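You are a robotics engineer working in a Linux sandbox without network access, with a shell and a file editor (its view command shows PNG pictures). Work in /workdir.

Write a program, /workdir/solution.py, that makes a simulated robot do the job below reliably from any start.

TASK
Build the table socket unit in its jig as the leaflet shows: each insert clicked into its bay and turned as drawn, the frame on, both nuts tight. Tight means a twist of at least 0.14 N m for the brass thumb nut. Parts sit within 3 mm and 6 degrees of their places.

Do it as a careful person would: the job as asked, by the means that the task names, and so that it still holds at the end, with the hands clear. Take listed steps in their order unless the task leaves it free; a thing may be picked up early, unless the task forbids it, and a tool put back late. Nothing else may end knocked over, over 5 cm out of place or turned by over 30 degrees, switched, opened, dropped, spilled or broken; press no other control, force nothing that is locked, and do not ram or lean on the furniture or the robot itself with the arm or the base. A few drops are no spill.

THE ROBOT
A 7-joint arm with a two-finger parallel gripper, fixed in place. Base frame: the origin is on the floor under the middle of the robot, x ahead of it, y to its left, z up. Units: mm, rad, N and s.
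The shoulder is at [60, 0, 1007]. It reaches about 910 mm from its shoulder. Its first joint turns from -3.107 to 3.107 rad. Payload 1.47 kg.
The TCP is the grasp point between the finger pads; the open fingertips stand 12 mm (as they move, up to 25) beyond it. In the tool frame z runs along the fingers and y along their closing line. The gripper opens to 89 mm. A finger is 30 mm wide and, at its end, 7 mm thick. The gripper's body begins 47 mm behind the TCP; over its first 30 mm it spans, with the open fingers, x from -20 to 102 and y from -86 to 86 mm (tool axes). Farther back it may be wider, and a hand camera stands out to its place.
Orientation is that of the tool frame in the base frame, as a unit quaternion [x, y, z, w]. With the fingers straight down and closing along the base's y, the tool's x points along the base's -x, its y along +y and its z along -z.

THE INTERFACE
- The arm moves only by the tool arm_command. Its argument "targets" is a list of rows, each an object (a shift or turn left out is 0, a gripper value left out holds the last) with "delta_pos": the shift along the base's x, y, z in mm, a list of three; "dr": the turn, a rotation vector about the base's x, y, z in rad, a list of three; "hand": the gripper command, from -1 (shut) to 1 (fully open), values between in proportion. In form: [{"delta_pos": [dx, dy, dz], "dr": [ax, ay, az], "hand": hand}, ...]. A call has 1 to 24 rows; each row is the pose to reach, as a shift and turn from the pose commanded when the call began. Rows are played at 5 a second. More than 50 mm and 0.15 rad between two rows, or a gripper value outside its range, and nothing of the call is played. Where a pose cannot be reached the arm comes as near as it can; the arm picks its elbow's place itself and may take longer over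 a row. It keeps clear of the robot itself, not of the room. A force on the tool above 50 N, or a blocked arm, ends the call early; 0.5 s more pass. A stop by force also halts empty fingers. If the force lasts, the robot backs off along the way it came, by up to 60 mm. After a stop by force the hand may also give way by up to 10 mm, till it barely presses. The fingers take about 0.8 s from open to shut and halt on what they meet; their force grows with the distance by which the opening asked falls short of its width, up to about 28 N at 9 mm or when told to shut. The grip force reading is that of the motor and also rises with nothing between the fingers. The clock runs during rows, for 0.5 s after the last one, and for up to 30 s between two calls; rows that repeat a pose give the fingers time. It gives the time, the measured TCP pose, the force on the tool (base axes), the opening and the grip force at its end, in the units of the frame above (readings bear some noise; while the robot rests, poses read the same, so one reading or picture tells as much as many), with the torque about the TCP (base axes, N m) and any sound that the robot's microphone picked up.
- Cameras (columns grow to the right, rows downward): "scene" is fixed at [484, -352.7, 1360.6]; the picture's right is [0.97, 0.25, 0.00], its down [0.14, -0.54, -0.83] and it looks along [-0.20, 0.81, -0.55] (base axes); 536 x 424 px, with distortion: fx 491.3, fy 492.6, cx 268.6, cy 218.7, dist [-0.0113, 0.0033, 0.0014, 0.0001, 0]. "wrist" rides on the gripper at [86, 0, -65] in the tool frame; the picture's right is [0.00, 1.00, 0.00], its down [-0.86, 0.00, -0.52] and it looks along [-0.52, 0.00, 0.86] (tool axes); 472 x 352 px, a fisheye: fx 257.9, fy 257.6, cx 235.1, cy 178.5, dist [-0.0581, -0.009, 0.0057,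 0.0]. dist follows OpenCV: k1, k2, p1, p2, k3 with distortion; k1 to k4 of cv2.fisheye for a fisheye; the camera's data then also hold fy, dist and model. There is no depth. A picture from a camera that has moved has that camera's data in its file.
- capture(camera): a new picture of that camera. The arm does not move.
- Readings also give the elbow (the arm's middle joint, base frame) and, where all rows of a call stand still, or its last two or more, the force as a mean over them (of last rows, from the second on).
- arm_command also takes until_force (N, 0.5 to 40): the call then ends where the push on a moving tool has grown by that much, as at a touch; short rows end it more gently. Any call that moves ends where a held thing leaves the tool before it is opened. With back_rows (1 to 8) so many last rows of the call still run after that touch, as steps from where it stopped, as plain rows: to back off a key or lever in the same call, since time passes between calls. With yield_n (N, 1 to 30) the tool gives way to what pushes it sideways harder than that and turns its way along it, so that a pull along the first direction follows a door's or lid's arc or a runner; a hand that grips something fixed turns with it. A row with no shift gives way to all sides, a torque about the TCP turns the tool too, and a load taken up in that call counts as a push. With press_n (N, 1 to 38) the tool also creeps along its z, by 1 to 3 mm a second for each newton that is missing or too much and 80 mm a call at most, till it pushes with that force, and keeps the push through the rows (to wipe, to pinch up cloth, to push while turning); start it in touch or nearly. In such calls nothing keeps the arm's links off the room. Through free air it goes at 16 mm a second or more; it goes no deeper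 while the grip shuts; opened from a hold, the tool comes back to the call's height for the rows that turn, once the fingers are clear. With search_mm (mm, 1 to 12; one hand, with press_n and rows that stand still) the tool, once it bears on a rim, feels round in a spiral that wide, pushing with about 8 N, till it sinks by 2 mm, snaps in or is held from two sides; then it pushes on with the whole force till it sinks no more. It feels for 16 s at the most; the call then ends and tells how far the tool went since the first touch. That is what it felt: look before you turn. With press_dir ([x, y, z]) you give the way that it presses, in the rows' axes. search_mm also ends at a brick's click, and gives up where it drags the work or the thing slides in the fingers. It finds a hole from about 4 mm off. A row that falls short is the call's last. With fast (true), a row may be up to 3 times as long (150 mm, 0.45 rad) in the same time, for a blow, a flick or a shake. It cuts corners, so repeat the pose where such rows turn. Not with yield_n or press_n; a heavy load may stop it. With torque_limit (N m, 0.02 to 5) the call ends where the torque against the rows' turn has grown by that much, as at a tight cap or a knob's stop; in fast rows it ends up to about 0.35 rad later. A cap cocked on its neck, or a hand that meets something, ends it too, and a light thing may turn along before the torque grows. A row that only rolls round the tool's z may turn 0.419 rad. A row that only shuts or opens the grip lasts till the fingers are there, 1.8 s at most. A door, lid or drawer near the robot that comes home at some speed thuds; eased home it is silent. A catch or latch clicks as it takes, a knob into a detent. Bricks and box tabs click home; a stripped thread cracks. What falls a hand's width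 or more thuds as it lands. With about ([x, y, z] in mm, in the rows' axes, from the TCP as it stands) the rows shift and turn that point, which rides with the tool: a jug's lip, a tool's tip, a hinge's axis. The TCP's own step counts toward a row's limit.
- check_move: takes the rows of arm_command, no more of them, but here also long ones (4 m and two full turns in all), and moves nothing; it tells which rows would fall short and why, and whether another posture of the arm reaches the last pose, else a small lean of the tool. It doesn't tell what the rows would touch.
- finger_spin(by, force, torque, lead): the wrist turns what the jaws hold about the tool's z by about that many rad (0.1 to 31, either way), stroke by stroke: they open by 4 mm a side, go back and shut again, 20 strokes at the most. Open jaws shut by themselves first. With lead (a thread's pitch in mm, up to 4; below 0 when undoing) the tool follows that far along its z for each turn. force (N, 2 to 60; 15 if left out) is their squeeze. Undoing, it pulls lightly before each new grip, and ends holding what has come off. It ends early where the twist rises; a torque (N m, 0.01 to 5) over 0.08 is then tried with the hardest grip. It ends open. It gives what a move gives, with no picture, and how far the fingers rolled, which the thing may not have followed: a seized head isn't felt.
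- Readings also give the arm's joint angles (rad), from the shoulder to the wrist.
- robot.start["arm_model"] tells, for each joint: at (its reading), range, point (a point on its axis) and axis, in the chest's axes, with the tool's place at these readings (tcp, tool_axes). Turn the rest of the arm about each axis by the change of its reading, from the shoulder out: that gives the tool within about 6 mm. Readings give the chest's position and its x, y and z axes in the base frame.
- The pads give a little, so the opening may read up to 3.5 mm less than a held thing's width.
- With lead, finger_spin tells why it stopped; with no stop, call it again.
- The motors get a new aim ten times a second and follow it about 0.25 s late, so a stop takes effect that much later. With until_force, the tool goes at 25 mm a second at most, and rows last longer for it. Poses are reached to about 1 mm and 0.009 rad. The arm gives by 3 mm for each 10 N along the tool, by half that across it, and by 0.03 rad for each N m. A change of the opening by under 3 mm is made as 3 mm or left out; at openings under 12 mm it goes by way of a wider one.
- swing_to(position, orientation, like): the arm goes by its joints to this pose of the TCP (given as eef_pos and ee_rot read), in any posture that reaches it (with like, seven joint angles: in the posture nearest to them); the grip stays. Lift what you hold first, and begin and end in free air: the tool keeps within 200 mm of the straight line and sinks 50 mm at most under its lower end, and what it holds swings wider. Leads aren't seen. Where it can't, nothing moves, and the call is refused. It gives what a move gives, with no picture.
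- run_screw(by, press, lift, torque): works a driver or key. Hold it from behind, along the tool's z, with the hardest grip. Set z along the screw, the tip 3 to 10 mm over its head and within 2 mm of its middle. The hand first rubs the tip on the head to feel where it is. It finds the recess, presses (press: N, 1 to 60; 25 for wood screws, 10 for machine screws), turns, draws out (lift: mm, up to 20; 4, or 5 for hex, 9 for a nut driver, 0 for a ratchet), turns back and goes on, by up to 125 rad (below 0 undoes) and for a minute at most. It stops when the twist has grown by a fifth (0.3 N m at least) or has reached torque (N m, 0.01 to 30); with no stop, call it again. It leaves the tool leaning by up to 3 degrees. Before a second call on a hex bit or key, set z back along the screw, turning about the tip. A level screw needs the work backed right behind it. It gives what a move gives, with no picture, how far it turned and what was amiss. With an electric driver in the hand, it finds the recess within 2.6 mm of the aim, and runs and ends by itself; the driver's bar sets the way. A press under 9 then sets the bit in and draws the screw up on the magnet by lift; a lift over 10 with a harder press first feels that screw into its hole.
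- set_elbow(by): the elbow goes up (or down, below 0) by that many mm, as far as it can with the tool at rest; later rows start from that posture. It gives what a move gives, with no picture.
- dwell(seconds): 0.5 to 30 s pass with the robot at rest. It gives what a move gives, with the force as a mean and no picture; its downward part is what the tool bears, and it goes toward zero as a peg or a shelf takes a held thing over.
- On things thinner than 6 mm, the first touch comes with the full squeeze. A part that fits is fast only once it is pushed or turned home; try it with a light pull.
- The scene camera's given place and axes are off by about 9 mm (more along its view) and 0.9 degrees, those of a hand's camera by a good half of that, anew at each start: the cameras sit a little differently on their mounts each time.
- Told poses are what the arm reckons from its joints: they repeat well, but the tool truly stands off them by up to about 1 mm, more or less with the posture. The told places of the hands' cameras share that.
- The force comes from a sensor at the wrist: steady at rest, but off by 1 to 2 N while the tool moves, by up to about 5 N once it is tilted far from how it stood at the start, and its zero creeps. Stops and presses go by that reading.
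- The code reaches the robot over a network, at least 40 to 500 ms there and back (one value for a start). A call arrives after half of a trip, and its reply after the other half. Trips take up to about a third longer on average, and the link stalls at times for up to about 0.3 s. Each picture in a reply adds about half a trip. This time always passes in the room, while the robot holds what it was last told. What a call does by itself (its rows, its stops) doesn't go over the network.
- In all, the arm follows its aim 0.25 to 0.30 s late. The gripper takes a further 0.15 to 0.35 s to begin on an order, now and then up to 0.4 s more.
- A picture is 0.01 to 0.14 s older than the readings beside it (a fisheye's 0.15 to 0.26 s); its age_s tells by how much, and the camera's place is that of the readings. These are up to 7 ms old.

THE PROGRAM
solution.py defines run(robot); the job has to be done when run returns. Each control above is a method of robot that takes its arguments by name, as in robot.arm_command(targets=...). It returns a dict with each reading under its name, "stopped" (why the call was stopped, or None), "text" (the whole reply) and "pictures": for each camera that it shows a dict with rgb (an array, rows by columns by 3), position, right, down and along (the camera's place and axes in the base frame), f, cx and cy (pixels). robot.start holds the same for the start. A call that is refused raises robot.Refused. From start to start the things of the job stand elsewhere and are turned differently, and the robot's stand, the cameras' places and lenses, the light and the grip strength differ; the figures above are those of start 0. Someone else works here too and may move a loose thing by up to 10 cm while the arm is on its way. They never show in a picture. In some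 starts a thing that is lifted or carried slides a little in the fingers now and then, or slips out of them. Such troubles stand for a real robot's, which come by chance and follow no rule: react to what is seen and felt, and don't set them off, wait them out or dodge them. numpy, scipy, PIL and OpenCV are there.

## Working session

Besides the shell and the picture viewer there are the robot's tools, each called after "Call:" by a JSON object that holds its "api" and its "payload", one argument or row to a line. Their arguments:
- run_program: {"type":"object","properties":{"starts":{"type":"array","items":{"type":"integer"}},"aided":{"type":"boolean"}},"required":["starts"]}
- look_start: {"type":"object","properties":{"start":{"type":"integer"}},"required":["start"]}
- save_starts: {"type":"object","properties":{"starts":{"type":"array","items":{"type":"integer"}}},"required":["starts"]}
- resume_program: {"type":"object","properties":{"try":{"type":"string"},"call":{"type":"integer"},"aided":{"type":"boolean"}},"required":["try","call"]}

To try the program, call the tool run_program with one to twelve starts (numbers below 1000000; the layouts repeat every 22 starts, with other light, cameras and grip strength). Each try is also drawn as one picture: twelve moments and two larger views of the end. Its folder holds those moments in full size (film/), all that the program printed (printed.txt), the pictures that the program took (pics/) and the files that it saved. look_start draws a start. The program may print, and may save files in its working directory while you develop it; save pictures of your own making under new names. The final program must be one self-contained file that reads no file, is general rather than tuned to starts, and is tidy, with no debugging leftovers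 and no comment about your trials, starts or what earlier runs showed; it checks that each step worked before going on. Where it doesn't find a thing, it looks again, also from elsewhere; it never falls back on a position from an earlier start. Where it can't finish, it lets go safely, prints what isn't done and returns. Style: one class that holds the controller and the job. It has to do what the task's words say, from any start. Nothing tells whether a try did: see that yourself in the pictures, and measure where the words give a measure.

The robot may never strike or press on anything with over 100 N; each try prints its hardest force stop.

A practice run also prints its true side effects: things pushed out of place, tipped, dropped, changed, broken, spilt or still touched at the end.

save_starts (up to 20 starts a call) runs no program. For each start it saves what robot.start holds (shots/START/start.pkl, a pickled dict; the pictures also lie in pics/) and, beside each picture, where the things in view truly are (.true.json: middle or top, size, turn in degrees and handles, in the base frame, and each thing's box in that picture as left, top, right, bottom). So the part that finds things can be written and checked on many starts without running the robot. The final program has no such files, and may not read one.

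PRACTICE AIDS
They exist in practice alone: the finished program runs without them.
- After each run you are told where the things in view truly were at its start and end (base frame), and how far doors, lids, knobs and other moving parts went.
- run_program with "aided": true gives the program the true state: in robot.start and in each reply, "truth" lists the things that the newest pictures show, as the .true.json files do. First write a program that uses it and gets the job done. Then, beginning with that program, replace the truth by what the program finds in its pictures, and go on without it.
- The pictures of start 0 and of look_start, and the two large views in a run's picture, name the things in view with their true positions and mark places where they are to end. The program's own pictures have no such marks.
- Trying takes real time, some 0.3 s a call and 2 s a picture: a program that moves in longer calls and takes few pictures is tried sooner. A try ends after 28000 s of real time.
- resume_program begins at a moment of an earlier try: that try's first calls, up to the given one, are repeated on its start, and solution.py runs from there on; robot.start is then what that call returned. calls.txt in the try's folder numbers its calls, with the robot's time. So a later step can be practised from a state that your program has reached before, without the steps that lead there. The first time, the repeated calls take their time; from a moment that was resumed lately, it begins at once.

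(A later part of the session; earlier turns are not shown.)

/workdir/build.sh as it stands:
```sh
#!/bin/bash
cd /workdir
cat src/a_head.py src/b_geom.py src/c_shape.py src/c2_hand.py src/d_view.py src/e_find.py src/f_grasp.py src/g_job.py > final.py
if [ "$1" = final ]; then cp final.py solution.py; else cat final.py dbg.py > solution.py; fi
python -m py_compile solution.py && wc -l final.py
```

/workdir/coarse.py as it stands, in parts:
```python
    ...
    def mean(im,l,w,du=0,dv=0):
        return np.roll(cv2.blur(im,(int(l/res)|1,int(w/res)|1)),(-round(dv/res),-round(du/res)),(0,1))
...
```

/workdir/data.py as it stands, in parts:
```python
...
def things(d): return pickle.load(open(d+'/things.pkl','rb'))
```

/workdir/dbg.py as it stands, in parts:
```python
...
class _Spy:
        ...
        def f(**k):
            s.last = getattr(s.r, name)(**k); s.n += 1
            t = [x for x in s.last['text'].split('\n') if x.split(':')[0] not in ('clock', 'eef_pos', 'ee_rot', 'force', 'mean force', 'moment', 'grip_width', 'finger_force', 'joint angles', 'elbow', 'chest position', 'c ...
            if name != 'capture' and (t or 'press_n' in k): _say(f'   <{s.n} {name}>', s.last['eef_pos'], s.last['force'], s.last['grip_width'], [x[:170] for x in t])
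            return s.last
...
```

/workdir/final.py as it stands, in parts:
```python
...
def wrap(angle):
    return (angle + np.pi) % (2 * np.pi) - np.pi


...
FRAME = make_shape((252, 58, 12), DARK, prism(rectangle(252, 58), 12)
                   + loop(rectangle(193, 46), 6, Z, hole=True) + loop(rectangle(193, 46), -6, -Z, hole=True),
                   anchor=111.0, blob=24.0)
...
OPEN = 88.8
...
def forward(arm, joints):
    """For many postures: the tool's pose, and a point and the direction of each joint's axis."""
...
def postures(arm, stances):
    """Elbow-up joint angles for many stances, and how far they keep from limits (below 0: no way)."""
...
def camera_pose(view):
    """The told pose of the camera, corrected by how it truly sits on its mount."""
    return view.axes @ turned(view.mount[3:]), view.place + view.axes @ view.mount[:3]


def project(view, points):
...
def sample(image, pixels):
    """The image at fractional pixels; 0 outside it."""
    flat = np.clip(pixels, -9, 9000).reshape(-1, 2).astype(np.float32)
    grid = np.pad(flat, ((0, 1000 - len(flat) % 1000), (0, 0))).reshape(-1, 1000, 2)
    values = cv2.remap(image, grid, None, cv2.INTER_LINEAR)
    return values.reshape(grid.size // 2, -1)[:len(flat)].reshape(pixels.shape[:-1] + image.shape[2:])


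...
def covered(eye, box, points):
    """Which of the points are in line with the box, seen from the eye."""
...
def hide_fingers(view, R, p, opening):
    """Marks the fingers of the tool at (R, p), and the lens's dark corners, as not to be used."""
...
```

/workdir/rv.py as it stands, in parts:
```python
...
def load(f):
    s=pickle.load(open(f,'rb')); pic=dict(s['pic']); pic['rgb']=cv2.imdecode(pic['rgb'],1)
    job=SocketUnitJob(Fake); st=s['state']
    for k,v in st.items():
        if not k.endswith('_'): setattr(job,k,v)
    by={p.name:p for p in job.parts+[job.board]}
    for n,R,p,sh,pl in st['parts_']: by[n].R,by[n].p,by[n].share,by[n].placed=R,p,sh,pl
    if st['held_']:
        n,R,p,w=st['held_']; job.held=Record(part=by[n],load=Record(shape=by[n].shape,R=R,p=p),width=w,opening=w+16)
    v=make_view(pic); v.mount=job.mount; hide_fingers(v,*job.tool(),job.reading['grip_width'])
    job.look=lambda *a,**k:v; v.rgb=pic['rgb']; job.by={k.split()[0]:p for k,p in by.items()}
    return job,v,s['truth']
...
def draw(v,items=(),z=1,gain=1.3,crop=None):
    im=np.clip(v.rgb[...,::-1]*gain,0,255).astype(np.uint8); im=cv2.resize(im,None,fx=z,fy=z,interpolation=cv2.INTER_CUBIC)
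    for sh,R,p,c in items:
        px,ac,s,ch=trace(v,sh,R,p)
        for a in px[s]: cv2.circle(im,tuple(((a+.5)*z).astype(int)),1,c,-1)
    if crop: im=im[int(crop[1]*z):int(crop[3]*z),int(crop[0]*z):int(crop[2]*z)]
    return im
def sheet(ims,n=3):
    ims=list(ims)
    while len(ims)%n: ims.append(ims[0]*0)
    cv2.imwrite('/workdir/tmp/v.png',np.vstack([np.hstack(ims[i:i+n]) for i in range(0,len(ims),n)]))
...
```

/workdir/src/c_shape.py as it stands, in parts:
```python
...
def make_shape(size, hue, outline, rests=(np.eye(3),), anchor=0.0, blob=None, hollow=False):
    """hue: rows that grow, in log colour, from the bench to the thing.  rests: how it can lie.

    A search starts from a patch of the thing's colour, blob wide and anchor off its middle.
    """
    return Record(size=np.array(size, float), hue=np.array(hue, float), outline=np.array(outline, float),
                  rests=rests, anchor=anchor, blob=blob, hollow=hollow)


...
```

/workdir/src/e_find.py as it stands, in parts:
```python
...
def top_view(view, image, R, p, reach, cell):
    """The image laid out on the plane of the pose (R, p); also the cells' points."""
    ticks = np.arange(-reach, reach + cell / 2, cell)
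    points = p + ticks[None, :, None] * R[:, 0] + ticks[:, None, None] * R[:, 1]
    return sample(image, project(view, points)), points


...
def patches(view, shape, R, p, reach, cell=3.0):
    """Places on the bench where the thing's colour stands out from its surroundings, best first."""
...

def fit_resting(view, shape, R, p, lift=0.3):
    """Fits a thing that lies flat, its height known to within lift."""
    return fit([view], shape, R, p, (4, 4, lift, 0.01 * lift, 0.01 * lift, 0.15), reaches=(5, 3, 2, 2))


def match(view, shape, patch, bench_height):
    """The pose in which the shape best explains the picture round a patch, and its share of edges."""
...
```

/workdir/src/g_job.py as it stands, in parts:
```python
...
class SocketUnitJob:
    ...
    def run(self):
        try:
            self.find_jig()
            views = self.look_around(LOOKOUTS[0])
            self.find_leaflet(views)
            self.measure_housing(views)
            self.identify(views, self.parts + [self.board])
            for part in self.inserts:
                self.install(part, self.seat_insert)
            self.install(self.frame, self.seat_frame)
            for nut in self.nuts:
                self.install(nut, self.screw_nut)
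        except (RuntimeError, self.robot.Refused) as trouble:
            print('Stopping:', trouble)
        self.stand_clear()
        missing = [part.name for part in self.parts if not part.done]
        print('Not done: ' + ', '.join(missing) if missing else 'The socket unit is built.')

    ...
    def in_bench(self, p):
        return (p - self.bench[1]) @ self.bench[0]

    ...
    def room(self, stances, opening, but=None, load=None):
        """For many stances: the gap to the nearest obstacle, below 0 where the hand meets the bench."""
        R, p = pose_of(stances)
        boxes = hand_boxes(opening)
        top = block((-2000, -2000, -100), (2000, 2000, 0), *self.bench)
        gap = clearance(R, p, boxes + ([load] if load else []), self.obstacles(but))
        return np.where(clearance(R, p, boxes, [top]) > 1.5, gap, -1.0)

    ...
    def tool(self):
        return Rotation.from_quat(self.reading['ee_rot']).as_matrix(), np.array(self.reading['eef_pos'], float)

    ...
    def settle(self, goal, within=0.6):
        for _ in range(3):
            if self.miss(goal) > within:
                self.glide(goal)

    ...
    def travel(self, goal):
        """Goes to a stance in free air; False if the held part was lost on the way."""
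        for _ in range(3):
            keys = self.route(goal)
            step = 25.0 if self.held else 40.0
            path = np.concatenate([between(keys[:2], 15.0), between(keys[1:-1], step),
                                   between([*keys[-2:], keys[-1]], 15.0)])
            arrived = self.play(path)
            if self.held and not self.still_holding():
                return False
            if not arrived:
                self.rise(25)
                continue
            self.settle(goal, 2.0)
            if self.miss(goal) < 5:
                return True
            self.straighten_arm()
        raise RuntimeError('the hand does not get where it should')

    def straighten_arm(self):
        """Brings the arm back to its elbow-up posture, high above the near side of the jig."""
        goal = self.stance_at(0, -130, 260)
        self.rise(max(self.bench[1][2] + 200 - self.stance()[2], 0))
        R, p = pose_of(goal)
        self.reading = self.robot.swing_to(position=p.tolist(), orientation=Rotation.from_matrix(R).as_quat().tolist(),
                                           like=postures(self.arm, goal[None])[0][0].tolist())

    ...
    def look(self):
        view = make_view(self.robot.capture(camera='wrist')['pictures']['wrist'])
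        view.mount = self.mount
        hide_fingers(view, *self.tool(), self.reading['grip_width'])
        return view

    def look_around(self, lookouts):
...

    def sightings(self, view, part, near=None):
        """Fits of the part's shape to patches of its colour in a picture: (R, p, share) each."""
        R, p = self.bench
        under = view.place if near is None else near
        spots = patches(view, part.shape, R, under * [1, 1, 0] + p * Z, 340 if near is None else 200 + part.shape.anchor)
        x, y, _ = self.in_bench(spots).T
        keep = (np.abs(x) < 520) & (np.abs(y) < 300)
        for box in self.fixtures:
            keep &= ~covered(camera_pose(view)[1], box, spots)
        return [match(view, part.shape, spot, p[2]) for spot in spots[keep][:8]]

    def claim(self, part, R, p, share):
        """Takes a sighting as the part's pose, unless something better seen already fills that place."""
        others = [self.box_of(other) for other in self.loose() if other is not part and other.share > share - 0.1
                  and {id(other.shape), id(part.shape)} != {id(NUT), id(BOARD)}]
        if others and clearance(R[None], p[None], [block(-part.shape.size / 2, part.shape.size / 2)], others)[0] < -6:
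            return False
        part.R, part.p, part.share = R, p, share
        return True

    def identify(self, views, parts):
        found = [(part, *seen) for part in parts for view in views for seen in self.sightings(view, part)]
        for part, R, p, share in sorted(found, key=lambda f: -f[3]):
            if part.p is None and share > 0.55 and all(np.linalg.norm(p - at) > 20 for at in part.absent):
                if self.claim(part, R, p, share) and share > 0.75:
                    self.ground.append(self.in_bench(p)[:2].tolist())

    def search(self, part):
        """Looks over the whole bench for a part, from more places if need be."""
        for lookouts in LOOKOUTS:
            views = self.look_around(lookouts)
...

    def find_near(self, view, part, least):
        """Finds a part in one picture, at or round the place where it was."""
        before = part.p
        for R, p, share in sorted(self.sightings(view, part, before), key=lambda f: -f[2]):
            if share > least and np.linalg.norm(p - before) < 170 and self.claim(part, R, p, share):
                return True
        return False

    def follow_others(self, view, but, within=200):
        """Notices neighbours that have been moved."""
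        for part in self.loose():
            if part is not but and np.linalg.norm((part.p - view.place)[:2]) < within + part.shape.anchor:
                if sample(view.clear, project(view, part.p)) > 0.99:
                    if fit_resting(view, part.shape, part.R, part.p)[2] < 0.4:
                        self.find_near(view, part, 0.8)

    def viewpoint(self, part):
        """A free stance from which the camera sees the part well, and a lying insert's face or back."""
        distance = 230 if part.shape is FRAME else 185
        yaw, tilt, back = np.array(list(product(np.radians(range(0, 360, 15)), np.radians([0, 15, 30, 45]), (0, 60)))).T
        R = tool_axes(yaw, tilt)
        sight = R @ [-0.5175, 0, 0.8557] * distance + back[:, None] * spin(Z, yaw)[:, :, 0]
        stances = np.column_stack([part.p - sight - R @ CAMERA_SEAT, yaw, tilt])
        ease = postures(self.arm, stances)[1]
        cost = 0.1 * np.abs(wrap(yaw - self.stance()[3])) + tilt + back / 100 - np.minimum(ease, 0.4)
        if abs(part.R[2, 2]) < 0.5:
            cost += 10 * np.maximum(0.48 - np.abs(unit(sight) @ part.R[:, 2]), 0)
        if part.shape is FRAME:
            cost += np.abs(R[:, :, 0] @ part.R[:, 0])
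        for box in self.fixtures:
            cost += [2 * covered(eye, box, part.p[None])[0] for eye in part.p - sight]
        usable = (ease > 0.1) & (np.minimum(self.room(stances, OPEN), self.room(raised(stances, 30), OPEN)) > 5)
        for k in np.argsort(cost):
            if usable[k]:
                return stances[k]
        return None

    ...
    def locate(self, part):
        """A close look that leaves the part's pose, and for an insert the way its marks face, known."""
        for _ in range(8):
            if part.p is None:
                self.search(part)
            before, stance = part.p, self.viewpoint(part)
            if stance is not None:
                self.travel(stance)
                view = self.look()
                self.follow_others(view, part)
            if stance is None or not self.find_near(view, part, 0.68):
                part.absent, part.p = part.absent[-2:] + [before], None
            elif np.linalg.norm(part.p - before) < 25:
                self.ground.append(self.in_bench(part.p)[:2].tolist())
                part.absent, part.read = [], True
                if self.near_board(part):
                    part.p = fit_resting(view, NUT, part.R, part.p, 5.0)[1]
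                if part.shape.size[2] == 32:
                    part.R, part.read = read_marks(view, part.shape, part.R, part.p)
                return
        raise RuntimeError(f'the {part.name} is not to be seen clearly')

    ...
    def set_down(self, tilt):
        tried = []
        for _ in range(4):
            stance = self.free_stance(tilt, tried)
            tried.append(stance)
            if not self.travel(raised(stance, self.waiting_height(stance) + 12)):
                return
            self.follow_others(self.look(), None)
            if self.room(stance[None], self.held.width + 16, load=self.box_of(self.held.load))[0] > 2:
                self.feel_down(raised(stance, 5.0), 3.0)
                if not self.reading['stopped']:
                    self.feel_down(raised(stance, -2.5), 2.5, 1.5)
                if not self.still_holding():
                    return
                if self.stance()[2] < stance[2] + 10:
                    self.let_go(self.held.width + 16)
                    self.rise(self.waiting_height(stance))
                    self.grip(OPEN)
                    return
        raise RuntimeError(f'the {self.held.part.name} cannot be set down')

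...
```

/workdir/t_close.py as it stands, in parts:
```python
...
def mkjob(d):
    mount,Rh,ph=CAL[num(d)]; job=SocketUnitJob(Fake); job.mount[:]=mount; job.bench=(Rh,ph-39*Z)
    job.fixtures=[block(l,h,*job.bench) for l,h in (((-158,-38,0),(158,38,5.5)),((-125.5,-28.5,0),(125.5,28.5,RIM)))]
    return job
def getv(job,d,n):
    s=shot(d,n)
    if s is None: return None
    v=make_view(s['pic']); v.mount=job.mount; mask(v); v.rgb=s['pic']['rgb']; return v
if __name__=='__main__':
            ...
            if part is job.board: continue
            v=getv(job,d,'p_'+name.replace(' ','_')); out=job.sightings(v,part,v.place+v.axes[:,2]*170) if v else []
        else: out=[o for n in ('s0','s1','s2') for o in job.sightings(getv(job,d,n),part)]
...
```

View /workdir/tmp/v.png

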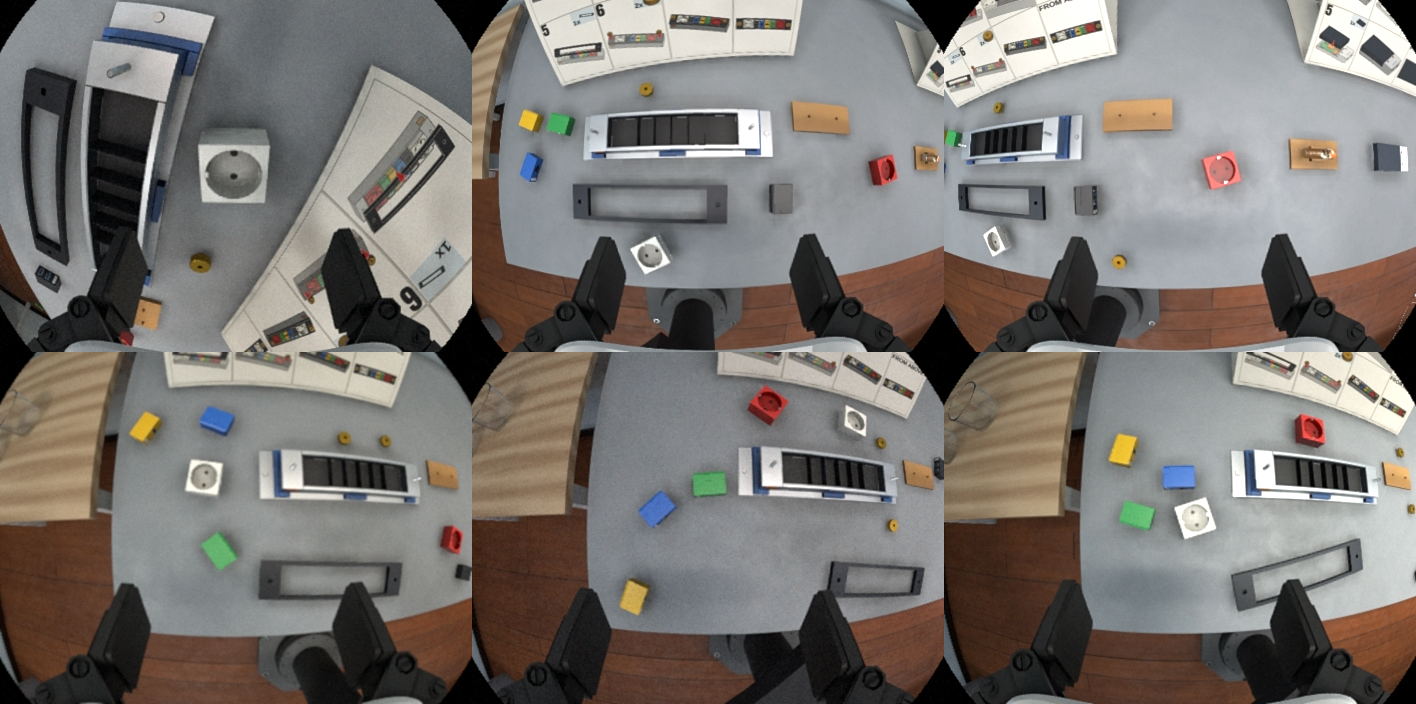

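```bash
cd /workdir && cat > t_mask.py <<'E'
from t_close import *
D={num(d):d for d in DIRS}; ims=[]
def off_bench(view,distance):
    tone = cv2.GaussianBlur(np.log(view.tone),(0,0),0.7)
    slope = np.hypot(*(cv2.Sobel(tone, -1, *d, scale=1/8) for d in ((1,0),(0,1)))).mean(2)
    print(np.percentile(slope[60:220,100:370],[25,50]).round(4)*1000)
    smooth = (slope < 0.022).astype(np.uint8)
    _, labels, stats, _ = cv2.connectedComponentsWithStats(smooth, connectivity=4)
    return ((stats[labels, cv2.CC_STAT_AREA] < 3000*(view.focal[0]/distance)**2) | (smooth==0))
for k,n in ((0,'p_white_mains_insert'),(4,'s1'),(4,'p_black_charging_insert'),(2,'s0'),(7,'s1'),(17,'s1')):
    job=mkjob(D[k]); v=getv(job,D[k],n); m=off_bench(v,v.place[2]-740); im=draw(v); im[m]=im[m]*0.6+np.array([0,0,100]); ims.append(im)
sheet(ims)
E
python t_mask.py
```

```text
[ 7.  13.8]
[ 4.8 10.6]
[2.8 4.7]
[4.4 8.9]
[ 6.4 12.3]
[ 6.7 12.8]
```

View /workdir/tmp/v.png

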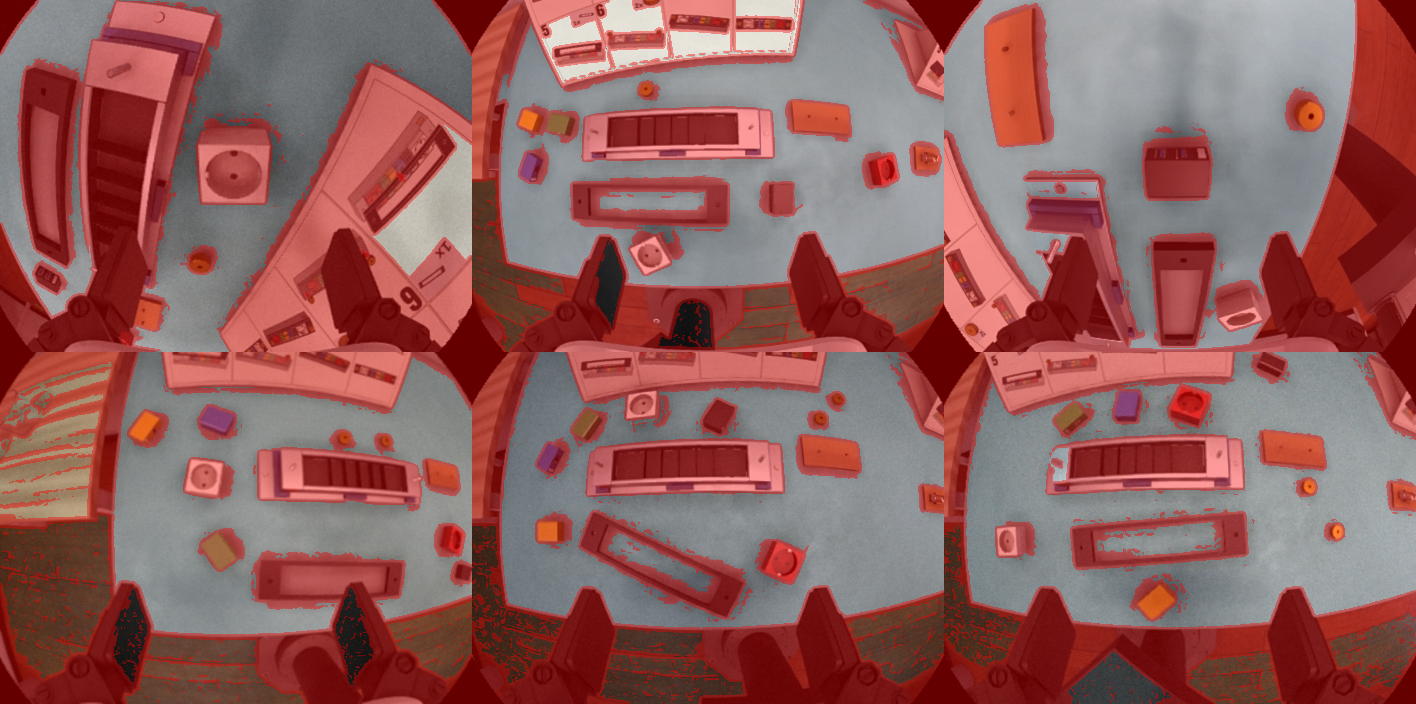

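```bash
cd /workdir && python - <<'E'
s=open('src/e_find.py').read()
s=s.replace('''def fit_resting(''','''def bare_bench(view):
    """Which pixels belong to wide, smooth stretches: the bench between the things on it."""
    tone = cv2.GaussianBlur(np.log(view.tone), (0, 0), 0.7)
    slope = np.hypot(*(cv2.Sobel(tone, -1, *way, scale=1 / 8) for way in ((1, 0), (0, 1)))).mean(2)
    _, labels, stats, _ = cv2.connectedComponentsWithStats((view.clear * (slope < 0.028)).astype(np.uint8), connectivity=4)
    areas = stats[:, cv2.CC_STAT_AREA] * (np.arange(len(stats)) > 0)
    return areas[labels] >= min(0.2 * areas.max(), 9000)


def lumps(view, R, p, reach, cell=2.0):
    """Middles of the insert-sized things on the bench, whatever their colour."""
    laid, points = top_view(view, view.bare.astype(np.float32), R, p + 16 * Z, reach, cell)
    depth = cv2.distanceTransform((laid < 0.5).astype(np.uint8), cv2.DIST_L2, 5) * cell
    depth = cv2.GaussianBlur(depth, (0, 0), 2.0)
    return points[(depth == cv2.dilate(depth, np.ones((15, 15)))) & (depth > 8) & (depth < 38)]


def has_colour(view, shape, R, p):
    """Whether the picture inside the outline has the thing's hue, or for a grey thing none."""
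    inside = np.array(list(product((-0.3, 0, 0.3), repeat=3))) * shape.size
    tint = np.log(np.median(sample(view.tone, project(view, inside @ R.T + p)), 0) + 1)
    tint -= np.log(np.median(view.tone[view.bare], 0))
    if len(shape.hue) == 3 and shape.hue.sum():
        return shape is FRAME or np.ptp(tint) < 0.36
    return (shape.hue @ tint).min() > 0.15


def fit_resting(''')
open('src/e_find.py','w').write(s)
E
./build.sh; cat > t_tint.py <<'E'
from t_close import *
import collections
S=collections.defaultdict(list)
for d in DIRS:
    T=things(d); job=mkjob(d)
    for part in job.inserts+[job.nuts[0],job.board]:
        name=part.name.replace('left','brass')
        for n in ('s0','s1','s2','p_'+name.replace(' ','_')):
            v=getv(job,d,n)
            if v is None: continue
            v.bare=bare_bench(v)
            for k,t in T.items():
                if not k.startswith(name): continue
                c=np.array(t['centre'])
                if np.linalg.norm((c-v.place)[:2])>260 or sample(v.clear,project(v,c))<1: continue
                inside=np.array(list(product((-5,0,5),repeat=3)))
                tint=np.log(np.median(sample(v.tone,project(v,inside+c)),0)+1)-np.log(np.median(v.tone[v.bare],0))
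                L=lumps(v,job.bench[0],v.place*[1,1,0]+job.bench[1]*Z,340)
                S[name].append((np.ptp(tint),(part.shape.hue@tint).min(),tint.mean(),np.linalg.norm((L-c)[:,:2],axis=1).min(),len(L)))
for k,v in S.items():
    v=np.array(v); print(k,len(v),'ptp',np.percentile(v[:,0],[0,5,50,95,100]),'hue',np.percentile(v[:,1],[0,5,50]),'mean',np.percentile(v[:,2],[0,50,100]),'lump',np.percentile(v[:,3],[50,80,90,100]).round(),v[:,4].mean().round())
E
python t_tint.py
```

```text
1319 final.py
red mains insert 36 ptp [0.43 0.51 0.66 1.1  1.17] hue [0.39 0.46 0.61] mean [-1.22 -0.43 -0.09] lump [3. 5. 6. 7.] 15.0
white mains insert 34 ptp [0.03 0.04 0.08 0.13 0.13] hue [-0.26 -0.13  0.11] mean [-0.21  0.16  0.43] lump [  5.  10.  11. 101.] 13.0
blue network insert 33 ptp [0.52 0.56 0.88 1.05 1.08] hue [0.34 0.37 0.48] mean [-0.49 -0.21  0.14] lump [3. 4. 5. 8.] 14.0
black charging insert 36 ptp [0.   0.01 0.04 0.09 0.1 ] hue [0.17 0.2  0.6 ] mean [-1.15 -0.62 -0.19] lump [  3.   6.  13. 123.] 17.0
green audio insert 32 ptp [0.36 0.39 0.57 0.74 0.77] hue [0.31 0.34 0.44] mean [-0.64 -0.21  0.05] lump [3. 5. 6. 7.] 13.0
yellow video insert 30 ptp [0.8  0.82 1.14 1.36 1.38] hue [0.38 0.4  0.66] mean [-0.33 -0.01  0.21] lump [ 3.  6.  8. 96.] 23.0
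brass thumb nut 65 ptp [0.23 0.61 1.06 1.19 1.2 ] hue [0.16 0.45 0.52] mean [-0.67 -0.31  0.6 ] lump [  5.   7.  10. 133.] 17.0
nut board 29 ptp [0.56 0.59 0.63 0.66 0.67] hue [0.23 0.24 0.27] mean [-0.17 -0.11 -0.06] lump [11. 19. 21. 33.] 23.0
```

```bash
cd /workdir && cat > ed.py <<'E'
def sub(f,old,new,count=1):
    s=open('/workdir/src/'+f).read(); assert s.count(old)>=1,('missing',old[:60]); assert count!=1 or s.count(old)==1,('many',old[:60])
    open('/workdir/src/'+f,'w').write(s.replace(old,new))
def func(f,name,new):
    """replace a def (any indent) by new text"""
    import re
    s=open('/workdir/src/'+f).read(); m=re.search(r'^( *)(@staticmethod\n *)?def '+name+r'\(',s,re.M); assert m,name
    ind=len(m.group(1)); lines=s[m.end():].split('\n'); n=1
    while n<len(lines) and (not lines[n].strip() or len(lines[n])-len(lines[n].lstrip())>ind): n+=1
    while not lines[n-1].strip(): n-=1
    rest='\n'.join(lines[n:])
    if not new: rest=rest.lstrip('\n'); open('/workdir/src/'+f,'w').write(s[:m.start()]+rest); return
    open('/workdir/src/'+f,'w').write(s[:m.start()]+new.strip('\n')+'\n'+rest)
E
python - <<'E'
from ed import *
sub('e_find.py','''    if len(shape.hue) == 3 and shape.hue.sum():
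        return shape is FRAME or np.ptp(tint) < 0.36
    return (shape.hue @ tint).min() > 0.15''','''    return np.ptp(tint) < 0.23 if shape.grey else (shape.hue @ tint).min() > 0.12''')
sub('c_shape.py','''rests=rests, anchor=anchor, blob=blob, hollow=hollow)''','''rests=rests, anchor=anchor, blob=blob, hollow=hollow, grey=abs(np.sum(hue)) > 1)''')
G='g_job.py'
sub(G,'''        hide_fingers(view, *self.tool(), self.reading['grip_width'])
''','''        hide_fingers(view, *self.tool(), self.reading['grip_width'])
        view.bare = bare_bench(view)
''')
func(G,'sightings','''
    def sightings(self, view, part, near=None):
        """Fits of the part's shape to likely places in a picture: (R, p, share) each."""
        (R, p), shape = self.bench, part.shape
        around = (view.place if near is None else near) * [1, 1, 0] + p * Z
        reach = 340 if near is None else 200 + shape.anchor
        spots = patches(view, shape, R, around, reach)
        if shape.grey and not shape.anchor:
            spots = np.concatenate([lumps(view, R, around, reach), spots])
        x, y, _ = self.in_bench(spots).T
        keep = (np.abs(x) < 520) & (np.abs(y) < 300)
        for box in self.fixtures:
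            keep &= ~covered(camera_pose(view)[1], box, spots)
        tried = []
        for spot in spots[keep]:
            if all(np.linalg.norm((spot - at)[:2]) > 8 for at in tried):
                if shape.anchor or has_colour(view, shape, R, spot):
                    tried.append(spot)
        found = [match(view, shape, spot, p[2]) for spot in tried[:12]]
        return [seen for seen in found if shape is FRAME or has_colour(view, shape, *seen[:2])]
''')
func(G,'identify','''
    def identify(self, views, parts):
        """Gives each part its best sighting; places where a close look found nothing count for less."""
        found = [(part, R, p, share - 0.12 * sum(np.linalg.norm(p - at) < 20 for at in part.absent))
                 for part in parts for view in views for R, p, share in self.sightings(view, part)]
        for part, R, p, share in sorted(found, key=lambda f: -f[3]):
            if part.p is None and share > (0.74 if part.shape.grey else 0.62):
                if self.claim(part, R, p, share) and share > 0.8:
                    self.ground.append(self.in_bench(p)[:2].tolist())
''')
func(G,'find_near','''
    def find_near(self, view, part, least):
        """Finds a part in one picture, at or round the place where it was."""
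        before, found = part.p, self.sightings(view, part, part.p)
        if part.shape is FRAME or has_colour(view, part.shape, part.R, part.p):
            found.append(fit_resting(view, part.shape, part.R, part.p))
        merits = [share - 0.12 * (np.linalg.norm(p - before) > 25) - 0.08 * part.shape.grey for _, p, share in found]
        for k in np.argsort(merits)[::-1]:
            if merits[k] > least and np.linalg.norm(found[k][1] - before) < 170 and self.claim(part, *found[k]):
                return True
        return False
''')
sub(G,"self.find_near(view, part, 0.8)","self.find_near(view, part, 0.65)")
sub(G,"def viewpoint(self, part):","def viewpoint(self, part, tried):")
sub(G,'''        usable = (ease > 0.1) & (np.minimum(self.room(stances, OPEN)''','''        for stance in tried:
            cost += np.abs(wrap(yaw - stance[3])) < 0.8
        usable = (ease > 0.1) & (np.minimum(self.room(stances, OPEN)''')
sub(G,'''        for _ in range(8):
            if part.p is None:
                self.search(part)
            before, stance = part.p, self.viewpoint(part)
            if stance is not None:
                self.travel(stance)''','''        tried = []
        for _ in range(8):
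            if part.p is None:
                self.search(part)
            before, stance = part.p, self.viewpoint(part, tried)
            if stance is not None:
                tried = tried[-2:] + [stance]
                self.travel(stance)''')
sub(G,'''not self.find_near(view, part, 0.68):
                part.absent, part.p = part.absent[-2:] + [before], None''','''not self.find_near(view, part, 0.55):
                part.absent, part.p = part.absent + [before], None''')
sub(G,'''            self.settle(goal, 2.0)
''','''            self.lift_elbow(goal)
            self.settle(goal, 2.0)
''')
sub(G,'''    def straighten_arm(self):''','''    def lift_elbow(self, stance):
        """Keeps the elbow from drifting out to the side."""
        joints = np.array([postures(self.arm, stance[None])[0][0], self.reading['joint angles']])
        best, now = forward(self.arm, joints)[2][:, 3, 2]
        if best - now > 25:
            self.reading = self.robot.set_elbow(by=float(best - now))

    def straighten_arm(self):''')
E
sed -i "s/v.mount=job.mount; mask(v); v.rgb/v.mount=job.mount; mask(v); v.bare=bare_bench(v); v.rgb/" t_close.py
sed -i "s/    job.look=lambda/    v.bare=bare_bench(v); job.look=lambda/" rv.py
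./build.sh; (OMP_NUM_THREADS=1 python t_close.py c 0 16 > tmp/a.txt 2>&1 &  OMP_NUM_THREADS=1 python t_close.py s 0 16 > tmp/b.txt 2>&1; wait); cat tmp/a.txt; echo; cat tmp/b.txt
```

```text
1344 final.py
0 5 red 94/36 whi 98/37 blu 95/0 bla 99/59 gre 79/0 yel 94/0 fac 88/49 bra 92/0
1 5 red 96/29 whi 96/31 blu 93/0 bla 99/58 gre 74/0 yel 71/0 fac 87/65 bra 88/34
2 5 red 94/44 whi 95/25 blu 92/0 bla 97/58 gre 90/0 yel 79/0 fac 85/27 bra 88/0
3 4 red 98/0 whi 98/35 blu 94/0 bla 97/60 gre 74/0 yel 0/0[0, 0]e0 fac 88/31 bra 85/24
4 5 red 96/42 whi 98/47 blu 95/0 bla 80/70[-16, -173]e191 gre 81/0 yel 68/0 fac 87/38 bra 91/0
5 6 red 94/35 whi 91/35 blu 82/0 bla 99/55 gre 93/0 yel 95/0 fac 85/40 bra 86/0
7 6 red 95/43 whi 88/54 blu 69/0 bla 83/58 gre 90/0 yel 93/0 fac 87/50 bra 97/0
8 5 red 95/0 whi 96/36 blu 71/0 bla 95/60 gre 64/0 yel 93/0 fac 83/58 bra 92/0
11 5 red 94/19 whi 92/42 blu 71/0 bla 87/57 gre 90/0 yel 74/0 fac 85/30 bra 67/39
13 5 red 92/30 whi 94/43 blu 84/0 bla 99/52 gre 76/0 yel 95/0 fac 84/58 bra 90/0
14 5 red 94/41 whi 94/34 blu 93/0 bla 99/79 gre 91/0 yel 95/0 fac 88/48 bra 85/0
16 5 red 90/34 whi 96/59 blu 97/0 bla 99/66 gre 91/0 yel 90/0 fac 87/43 bra 88/44
17 4 red 97/19 whi 98/57 blu 97/0 bla 0/0[0, 0]e0 gre 77/0 yel 95/0 fac 87/69 bra 94/0
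19 6 red 92/52 whi 96/49 blu 95/0 bla 99/46 gre 66/0 yel 64/0 fac 85/56 bra 89/0
20 6 red 95/44 whi 90/33 blu 70/0 bla 94/47 gre 93/0 yel 96/0 fac 85/54 bra 85/0

0 22 red 97/62 whi 82/79[68, -103]e225 blu 95/0 bla 96/77 gre 91/0 yel 81/43 fac 98/74 bra 97/59 nut 94/77
1 21 red 99/59 whi 88/55 blu 97/0 bla 99/76 gre 93/0 yel 97/0 fac 92/47 bra 97/52 nut 95/78
2 21 red 91/60 whi 86/69 blu 96/0 bla 93/73 gre 90/0 yel 92/36 fac 92/52 bra 95/60 nut 92/76
3 21 red 96/59 whi 91/57 blu 93/0 bla 97/76 gre 85/0 yel 94/0 fac 93/57 bra 92/96[277, -4]e9 nut 87/76[546, -31]e303
4 21 red 95/66 whi 88/70 blu 90/0 bla 98/99[156, -101]e8 gre 95/0 yel 96/33 fac 98/52 bra 97/56 nut 93/77
5 22 red 92/56 whi 90/68 blu 97/0 bla 95/73 gre 92/0 yel 95/58 fac 97/72 bra 96/69 nut 94/46
7 19 red 92/76 whi 79/70[-102, -121]e226 blu 84/88[-229, 32]e9 bla 95/94[64, 75]e9 gre 95/0 yel 95/0 fac 94/51 bra 93/58 nut 94/77
8 20 red 96/60 whi 82/51 blu 87/0 bla 99/64 gre 92/0 yel 90/69 fac 95/46 bra 97/70 nut 92/75
11 21 red 93/64 whi 98/71 blu 91/0 bla 96/79 gre 94/0 yel 66/87[-308, 31]e11 fac 98/54 bra 97/60 nut 92/77
13 22 red 91/53 whi 94/55 blu 91/0 bla 98/66 gre 90/0 yel 93/0 fac 98/36 bra 97/55 nut 90/76[546, -31]e306
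14 22 red 92/56 whi 86/68 blu 94/0 bla 97/75 gre 91/0 yel 82/31 fac 98/71 bra 96/55 nut 89/75[545, -30]e307
16 20 red 94/61 whi 89/72 blu 95/0 bla 95/73 gre 92/0 yel 94/35 fac 98/75 bra 94/55 nut 87/77[545, -30]e326
17 21 red 97/62 whi 98/71 blu 95/0 bla 98/76 gre 83/0 yel 92/0 fac 99/45 bra 97/51 nut 91/77[545, -32]e305
19 21 red 92/56 whi 92/69 blu 83/0 bla 99/79 gre 91/0 yel 96/0 fac 95/46 bra 97/51 nut 90/76[545, -30]e306
20 24 red 90/62 whi 92/61 blu 97/0 bla 98/80 gre 91/0 yel 96/0 fac 84/49 bra 97/49 nut 93/77
```

Call:
{"api": "run_program", "payload": {
  "starts": [6,0,1,2],
  "aided": true
}}

```text
start 6: the program ran to its end; ended at 394 s after 183 calls; force stops 0; side effects: none; picture: runs/014_start6/film.png
truly, at the start (base frame, mm): face frame middle [407.0, 314.0, 746.0], turned -23.0 degrees; white mains insert middle [226.0, 636.0, 756.0], turned -4.0 degrees; black charging insert middle [563.0, 179.0, 751.0], turned -63.0 degrees; blue network insert middle [330.0, 690.0, 751.0], turned 80.0 degrees; yellow video insert middle [534.0, 525.0, 751.0], turned -50.0 degrees; green audio insert middle [150.0, 550.0, 751.0], turned 96.0 degrees; red mains insert middle [687.0, 380.0, 756.0], turned 57.0 degrees; brass thumb nut middle [590.0, 446.0, 747.0], turned 79.0 degrees; brass thumb nut middle [527.0, 347.0, 747.0], turned -72.0 degrees; socket housing middle [435.0, 491.0, 773.0], turned -45.0 degrees
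truly, at the end (base frame, mm): face frame middle [407.0, 314.0, 746.0], turned -23.0 degrees; white mains insert middle [384.0, 542.0, 775.0], turned -45.0 degrees; black charging insert middle [548.0, 180.0, 751.0], turned -138.0 degrees; blue network insert middle [426.0, 499.0, 775.0], turned -45.0 degrees; yellow video insert middle [534.0, 525.0, 751.0], turned -50.0 degrees; green audio insert middle [150.0, 550.0, 751.0], turned 96.0 degrees; brass thumb nut middle [590.0, 446.0, 747.0], turned 79.0 degrees; brass thumb nut middle [527.0, 347.0, 747.0], turned -72.0 degrees; nut board middle [629.0, 339.0, 747.0], turned -45.0 degrees; leaking brown cell middle [796.0, 88.0, 762.0], turned -45.0 degrees; cell rest middle [795.0, 88.0, 750.0], turned -45.0 degrees; socket housing middle [435.0, 491.0, 773.0], turned -45.0 degrees
red mains insert: fitted
white mains insert: fitted
blue network insert: fitted
Stopping: there is no clear way for the hand
Not done: black charging insert, green audio insert, yellow video insert, face frame, left thumb nut, right thumb nut
clock 393.5 calls 183 cpu 36

start 0: the program ran to its end; ended at 1253 s after 513 calls; force stops 0; side effects: none; picture: runs/014_start0/film.png
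truly, at the start (base frame, mm): face frame middle [317.0, 392.0, 746.0], turned -51.0 degrees; white mains insert middle [381.0, 590.0, 756.0], turned -27.0 degrees; black charging insert middle [433.0, 212.0, 751.0], turned 129.0 degrees; blue network insert middle [145.0, 591.0, 751.0], turned 77.0 degrees; yellow video insert middle [107.0, 484.0, 751.0], turned 145.0 degrees; green audio insert middle [243.0, 669.0, 751.0], turned -10.0 degrees; red mains insert middle [618.0, 213.0, 756.0], turned 65.0 degrees; brass thumb nut middle [473.0, 504.0, 747.0], turned 134.0 degrees; brass thumb nut middle [511.0, 310.0, 747.0], turned -140.0 degrees; socket housing middle [364.0, 491.0, 773.0], turned -45.0 degrees
truly, at the end (base frame, mm): face frame middle [363.0, 491.0, 785.0], turned 135.0 degrees; white mains insert middle [313.0, 542.0, 775.0], turned 135.0 degrees; black charging insert middle [338.0, 517.0, 775.0], turned -45.0 degrees; blue network insert middle [355.0, 500.0, 775.0], turned -45.0 degrees; yellow video insert middle [373.0, 482.0, 775.0], turned -45.0 degrees; green audio insert middle [390.0, 465.0, 775.0], turned -45.0 degrees; red mains insert middle [415.0, 440.0, 775.0], turned 135.0 degrees; brass thumb nut middle [443.0, 412.0, 798.0], turned 133.0 degrees; brass thumb nut middle [285.0, 570.0, 798.0], turned -125.0 degrees; socket housing middle [364.0, 491.0, 773.0], turned -45.0 degrees; nut board middle [559.0, 339.0, 747.0], turned -45.0 degrees; leaflet middle [573.0, 639.0, 873.0], turned -44.0 degrees
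red mains insert: fitted
white mains insert: fitted
blue network insert: fitted
black charging insert: fitted
green audio insert: fitted
yellow video insert: fitted
face frame: fitted
left thumb nut: fitted
right thumb nut: fitted
The socket unit is built.
clock 1252.6 calls 513 cpu 50

start 1: the program ran to its end; ended at 849 s after 364 calls; force stops 0; side effects: none; picture: runs/014_start1/film.png
truly, at the start (base frame, mm): face frame middle [347.0, 188.0, 746.0], turned 130.0 degrees; white mains insert middle [386.0, 283.0, 756.0], turned -121.0 degrees; black charging insert middle [581.0, 126.0, 751.0], turned 44.0 degrees; blue network insert middle [343.0, 638.0, 751.0], turned 74.0 degrees; yellow video insert middle [392.0, 551.0, 751.0], turned -33.0 degrees; green audio insert middle [536.0, 389.0, 751.0], turned -140.0 degrees; red mains insert middle [620.0, 306.0, 756.0], turned -110.0 degrees; brass thumb nut middle [510.0, 24.0, 747.0], turned 3.0 degrees; brass thumb nut middle [705.0, 236.0, 747.0], turned 135.0 degrees; socket housing middle [470.0, 315.0, 773.0], turned -45.0 degrees; leaflet middle [738.0, 398.0, 873.0], turned -43.0 degrees; nut board middle [665.0, 163.0, 747.0], turned -45.0 degrees
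truly, at the end (base frame, mm): face frame middle [347.0, 188.0, 746.0], turned 130.0 degrees; white mains insert middle [418.0, 366.0, 775.0], turned -45.0 degrees; black charging insert middle [444.0, 341.0, 775.0], turned -45.0 degrees; blue network insert middle [461.0, 323.0, 775.0], turned -45.0 degrees; yellow video insert middle [392.0, 551.0, 751.0], turned -33.0 degrees; green audio insert middle [512.0, 130.0, 751.0], turned -140.0 degrees; red mains insert middle [521.0, 263.0, 775.0], turned -45.0 degrees; brass thumb nut middle [510.0, 24.0, 747.0], turned 3.0 degrees; brass thumb nut middle [705.0, 236.0, 747.0], turned 135.0 degrees; nut board middle [665.0, 163.0, 747.0], turned -45.0 degrees; socket housing middle [470.0, 315.0, 773.0], turned -45.0 degrees; leaflet middle [738.0, 398.0, 873.0], turned -43.0 degrees; leaking brown cell middle [831.0, -88.0, 762.0], turned -45.0 degrees; cell rest middle [831.0, -88.0, 750.0], turned -45.0 degrees
red mains insert: fitted
white mains insert: fitted
blue network insert: fitted
black charging insert: fitted
Stopping: there is no clear way for the hand
Not done: green audio insert, yellow video insert, face frame, left thumb nut, right thumb nut
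clock 848.8 calls 364 cpu 46

start 2: the program ran to its end; ended at 1261 s after 563 calls; force stops 0; side effects: none; picture: runs/014_start2/film.png
truly, at the start (base frame, mm): face frame middle [492.0, 168.0, 746.0], turned -93.0 degrees; white mains insert middle [645.0, 373.0, 756.0], turned 171.0 degrees; black charging insert middle [477.0, -174.0, 751.0], turned 167.0 degrees; blue network insert middle [740.0, 357.0, 751.0], turned -25.0 degrees; yellow video insert middle [737.0, 473.0, 751.0], turned -122.0 degrees; green audio insert middle [542.0, 352.0, 751.0], turned 125.0 degrees; red mains insert middle [550.0, -108.0, 756.0], turned 159.0 degrees; brass thumb nut middle [722.0, 150.0, 747.0], turned 28.0 degrees; brass thumb nut middle [729.0, 62.0, 747.0], turned -171.0 degrees; socket housing middle [655.0, 140.0, 773.0], turned -90.0 degrees; nut board middle [685.0, -105.0, 747.0], turned -90.0 degrees
truly, at the end (base frame, mm): face frame middle [655.0, 141.0, 785.0], turned -90.0 degrees; white mains insert middle [654.0, 213.0, 775.0], turned -90.0 degrees; black charging insert middle [654.0, 177.0, 775.0], turned -90.0 degrees; blue network insert middle [654.0, 153.0, 775.0], turned -90.0 degrees; yellow video insert middle [655.0, 128.0, 775.0], turned -90.0 degrees; green audio insert middle [655.0, 104.0, 775.0], turned -90.0 degrees; red mains insert middle [655.0, 68.0, 775.0], turned -90.0 degrees; brass thumb nut middle [654.0, 252.0, 798.0], turned -140.0 degrees; brass thumb nut middle [669.0, 29.0, 798.0], turned 8.0 degrees; socket housing middle [654.0, 140.0, 773.0], turned -90.0 degrees; nut board middle [685.0, -105.0, 747.0], turned -90.0 degrees; leaflet middle [911.0, 232.0, 873.0], turned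 -91.0 degrees
red mains insert: fitted
white mains insert: fitted
blue network insert: fitted
black charging insert: fitted
green audio insert: fitted
yellow video insert: fitted
face frame: fitted
left thumb nut: fitted
Stopping: the right thumb nut does not get tight
Not done: right thumb nut
clock 1261.0 calls 563 cpu 51
```

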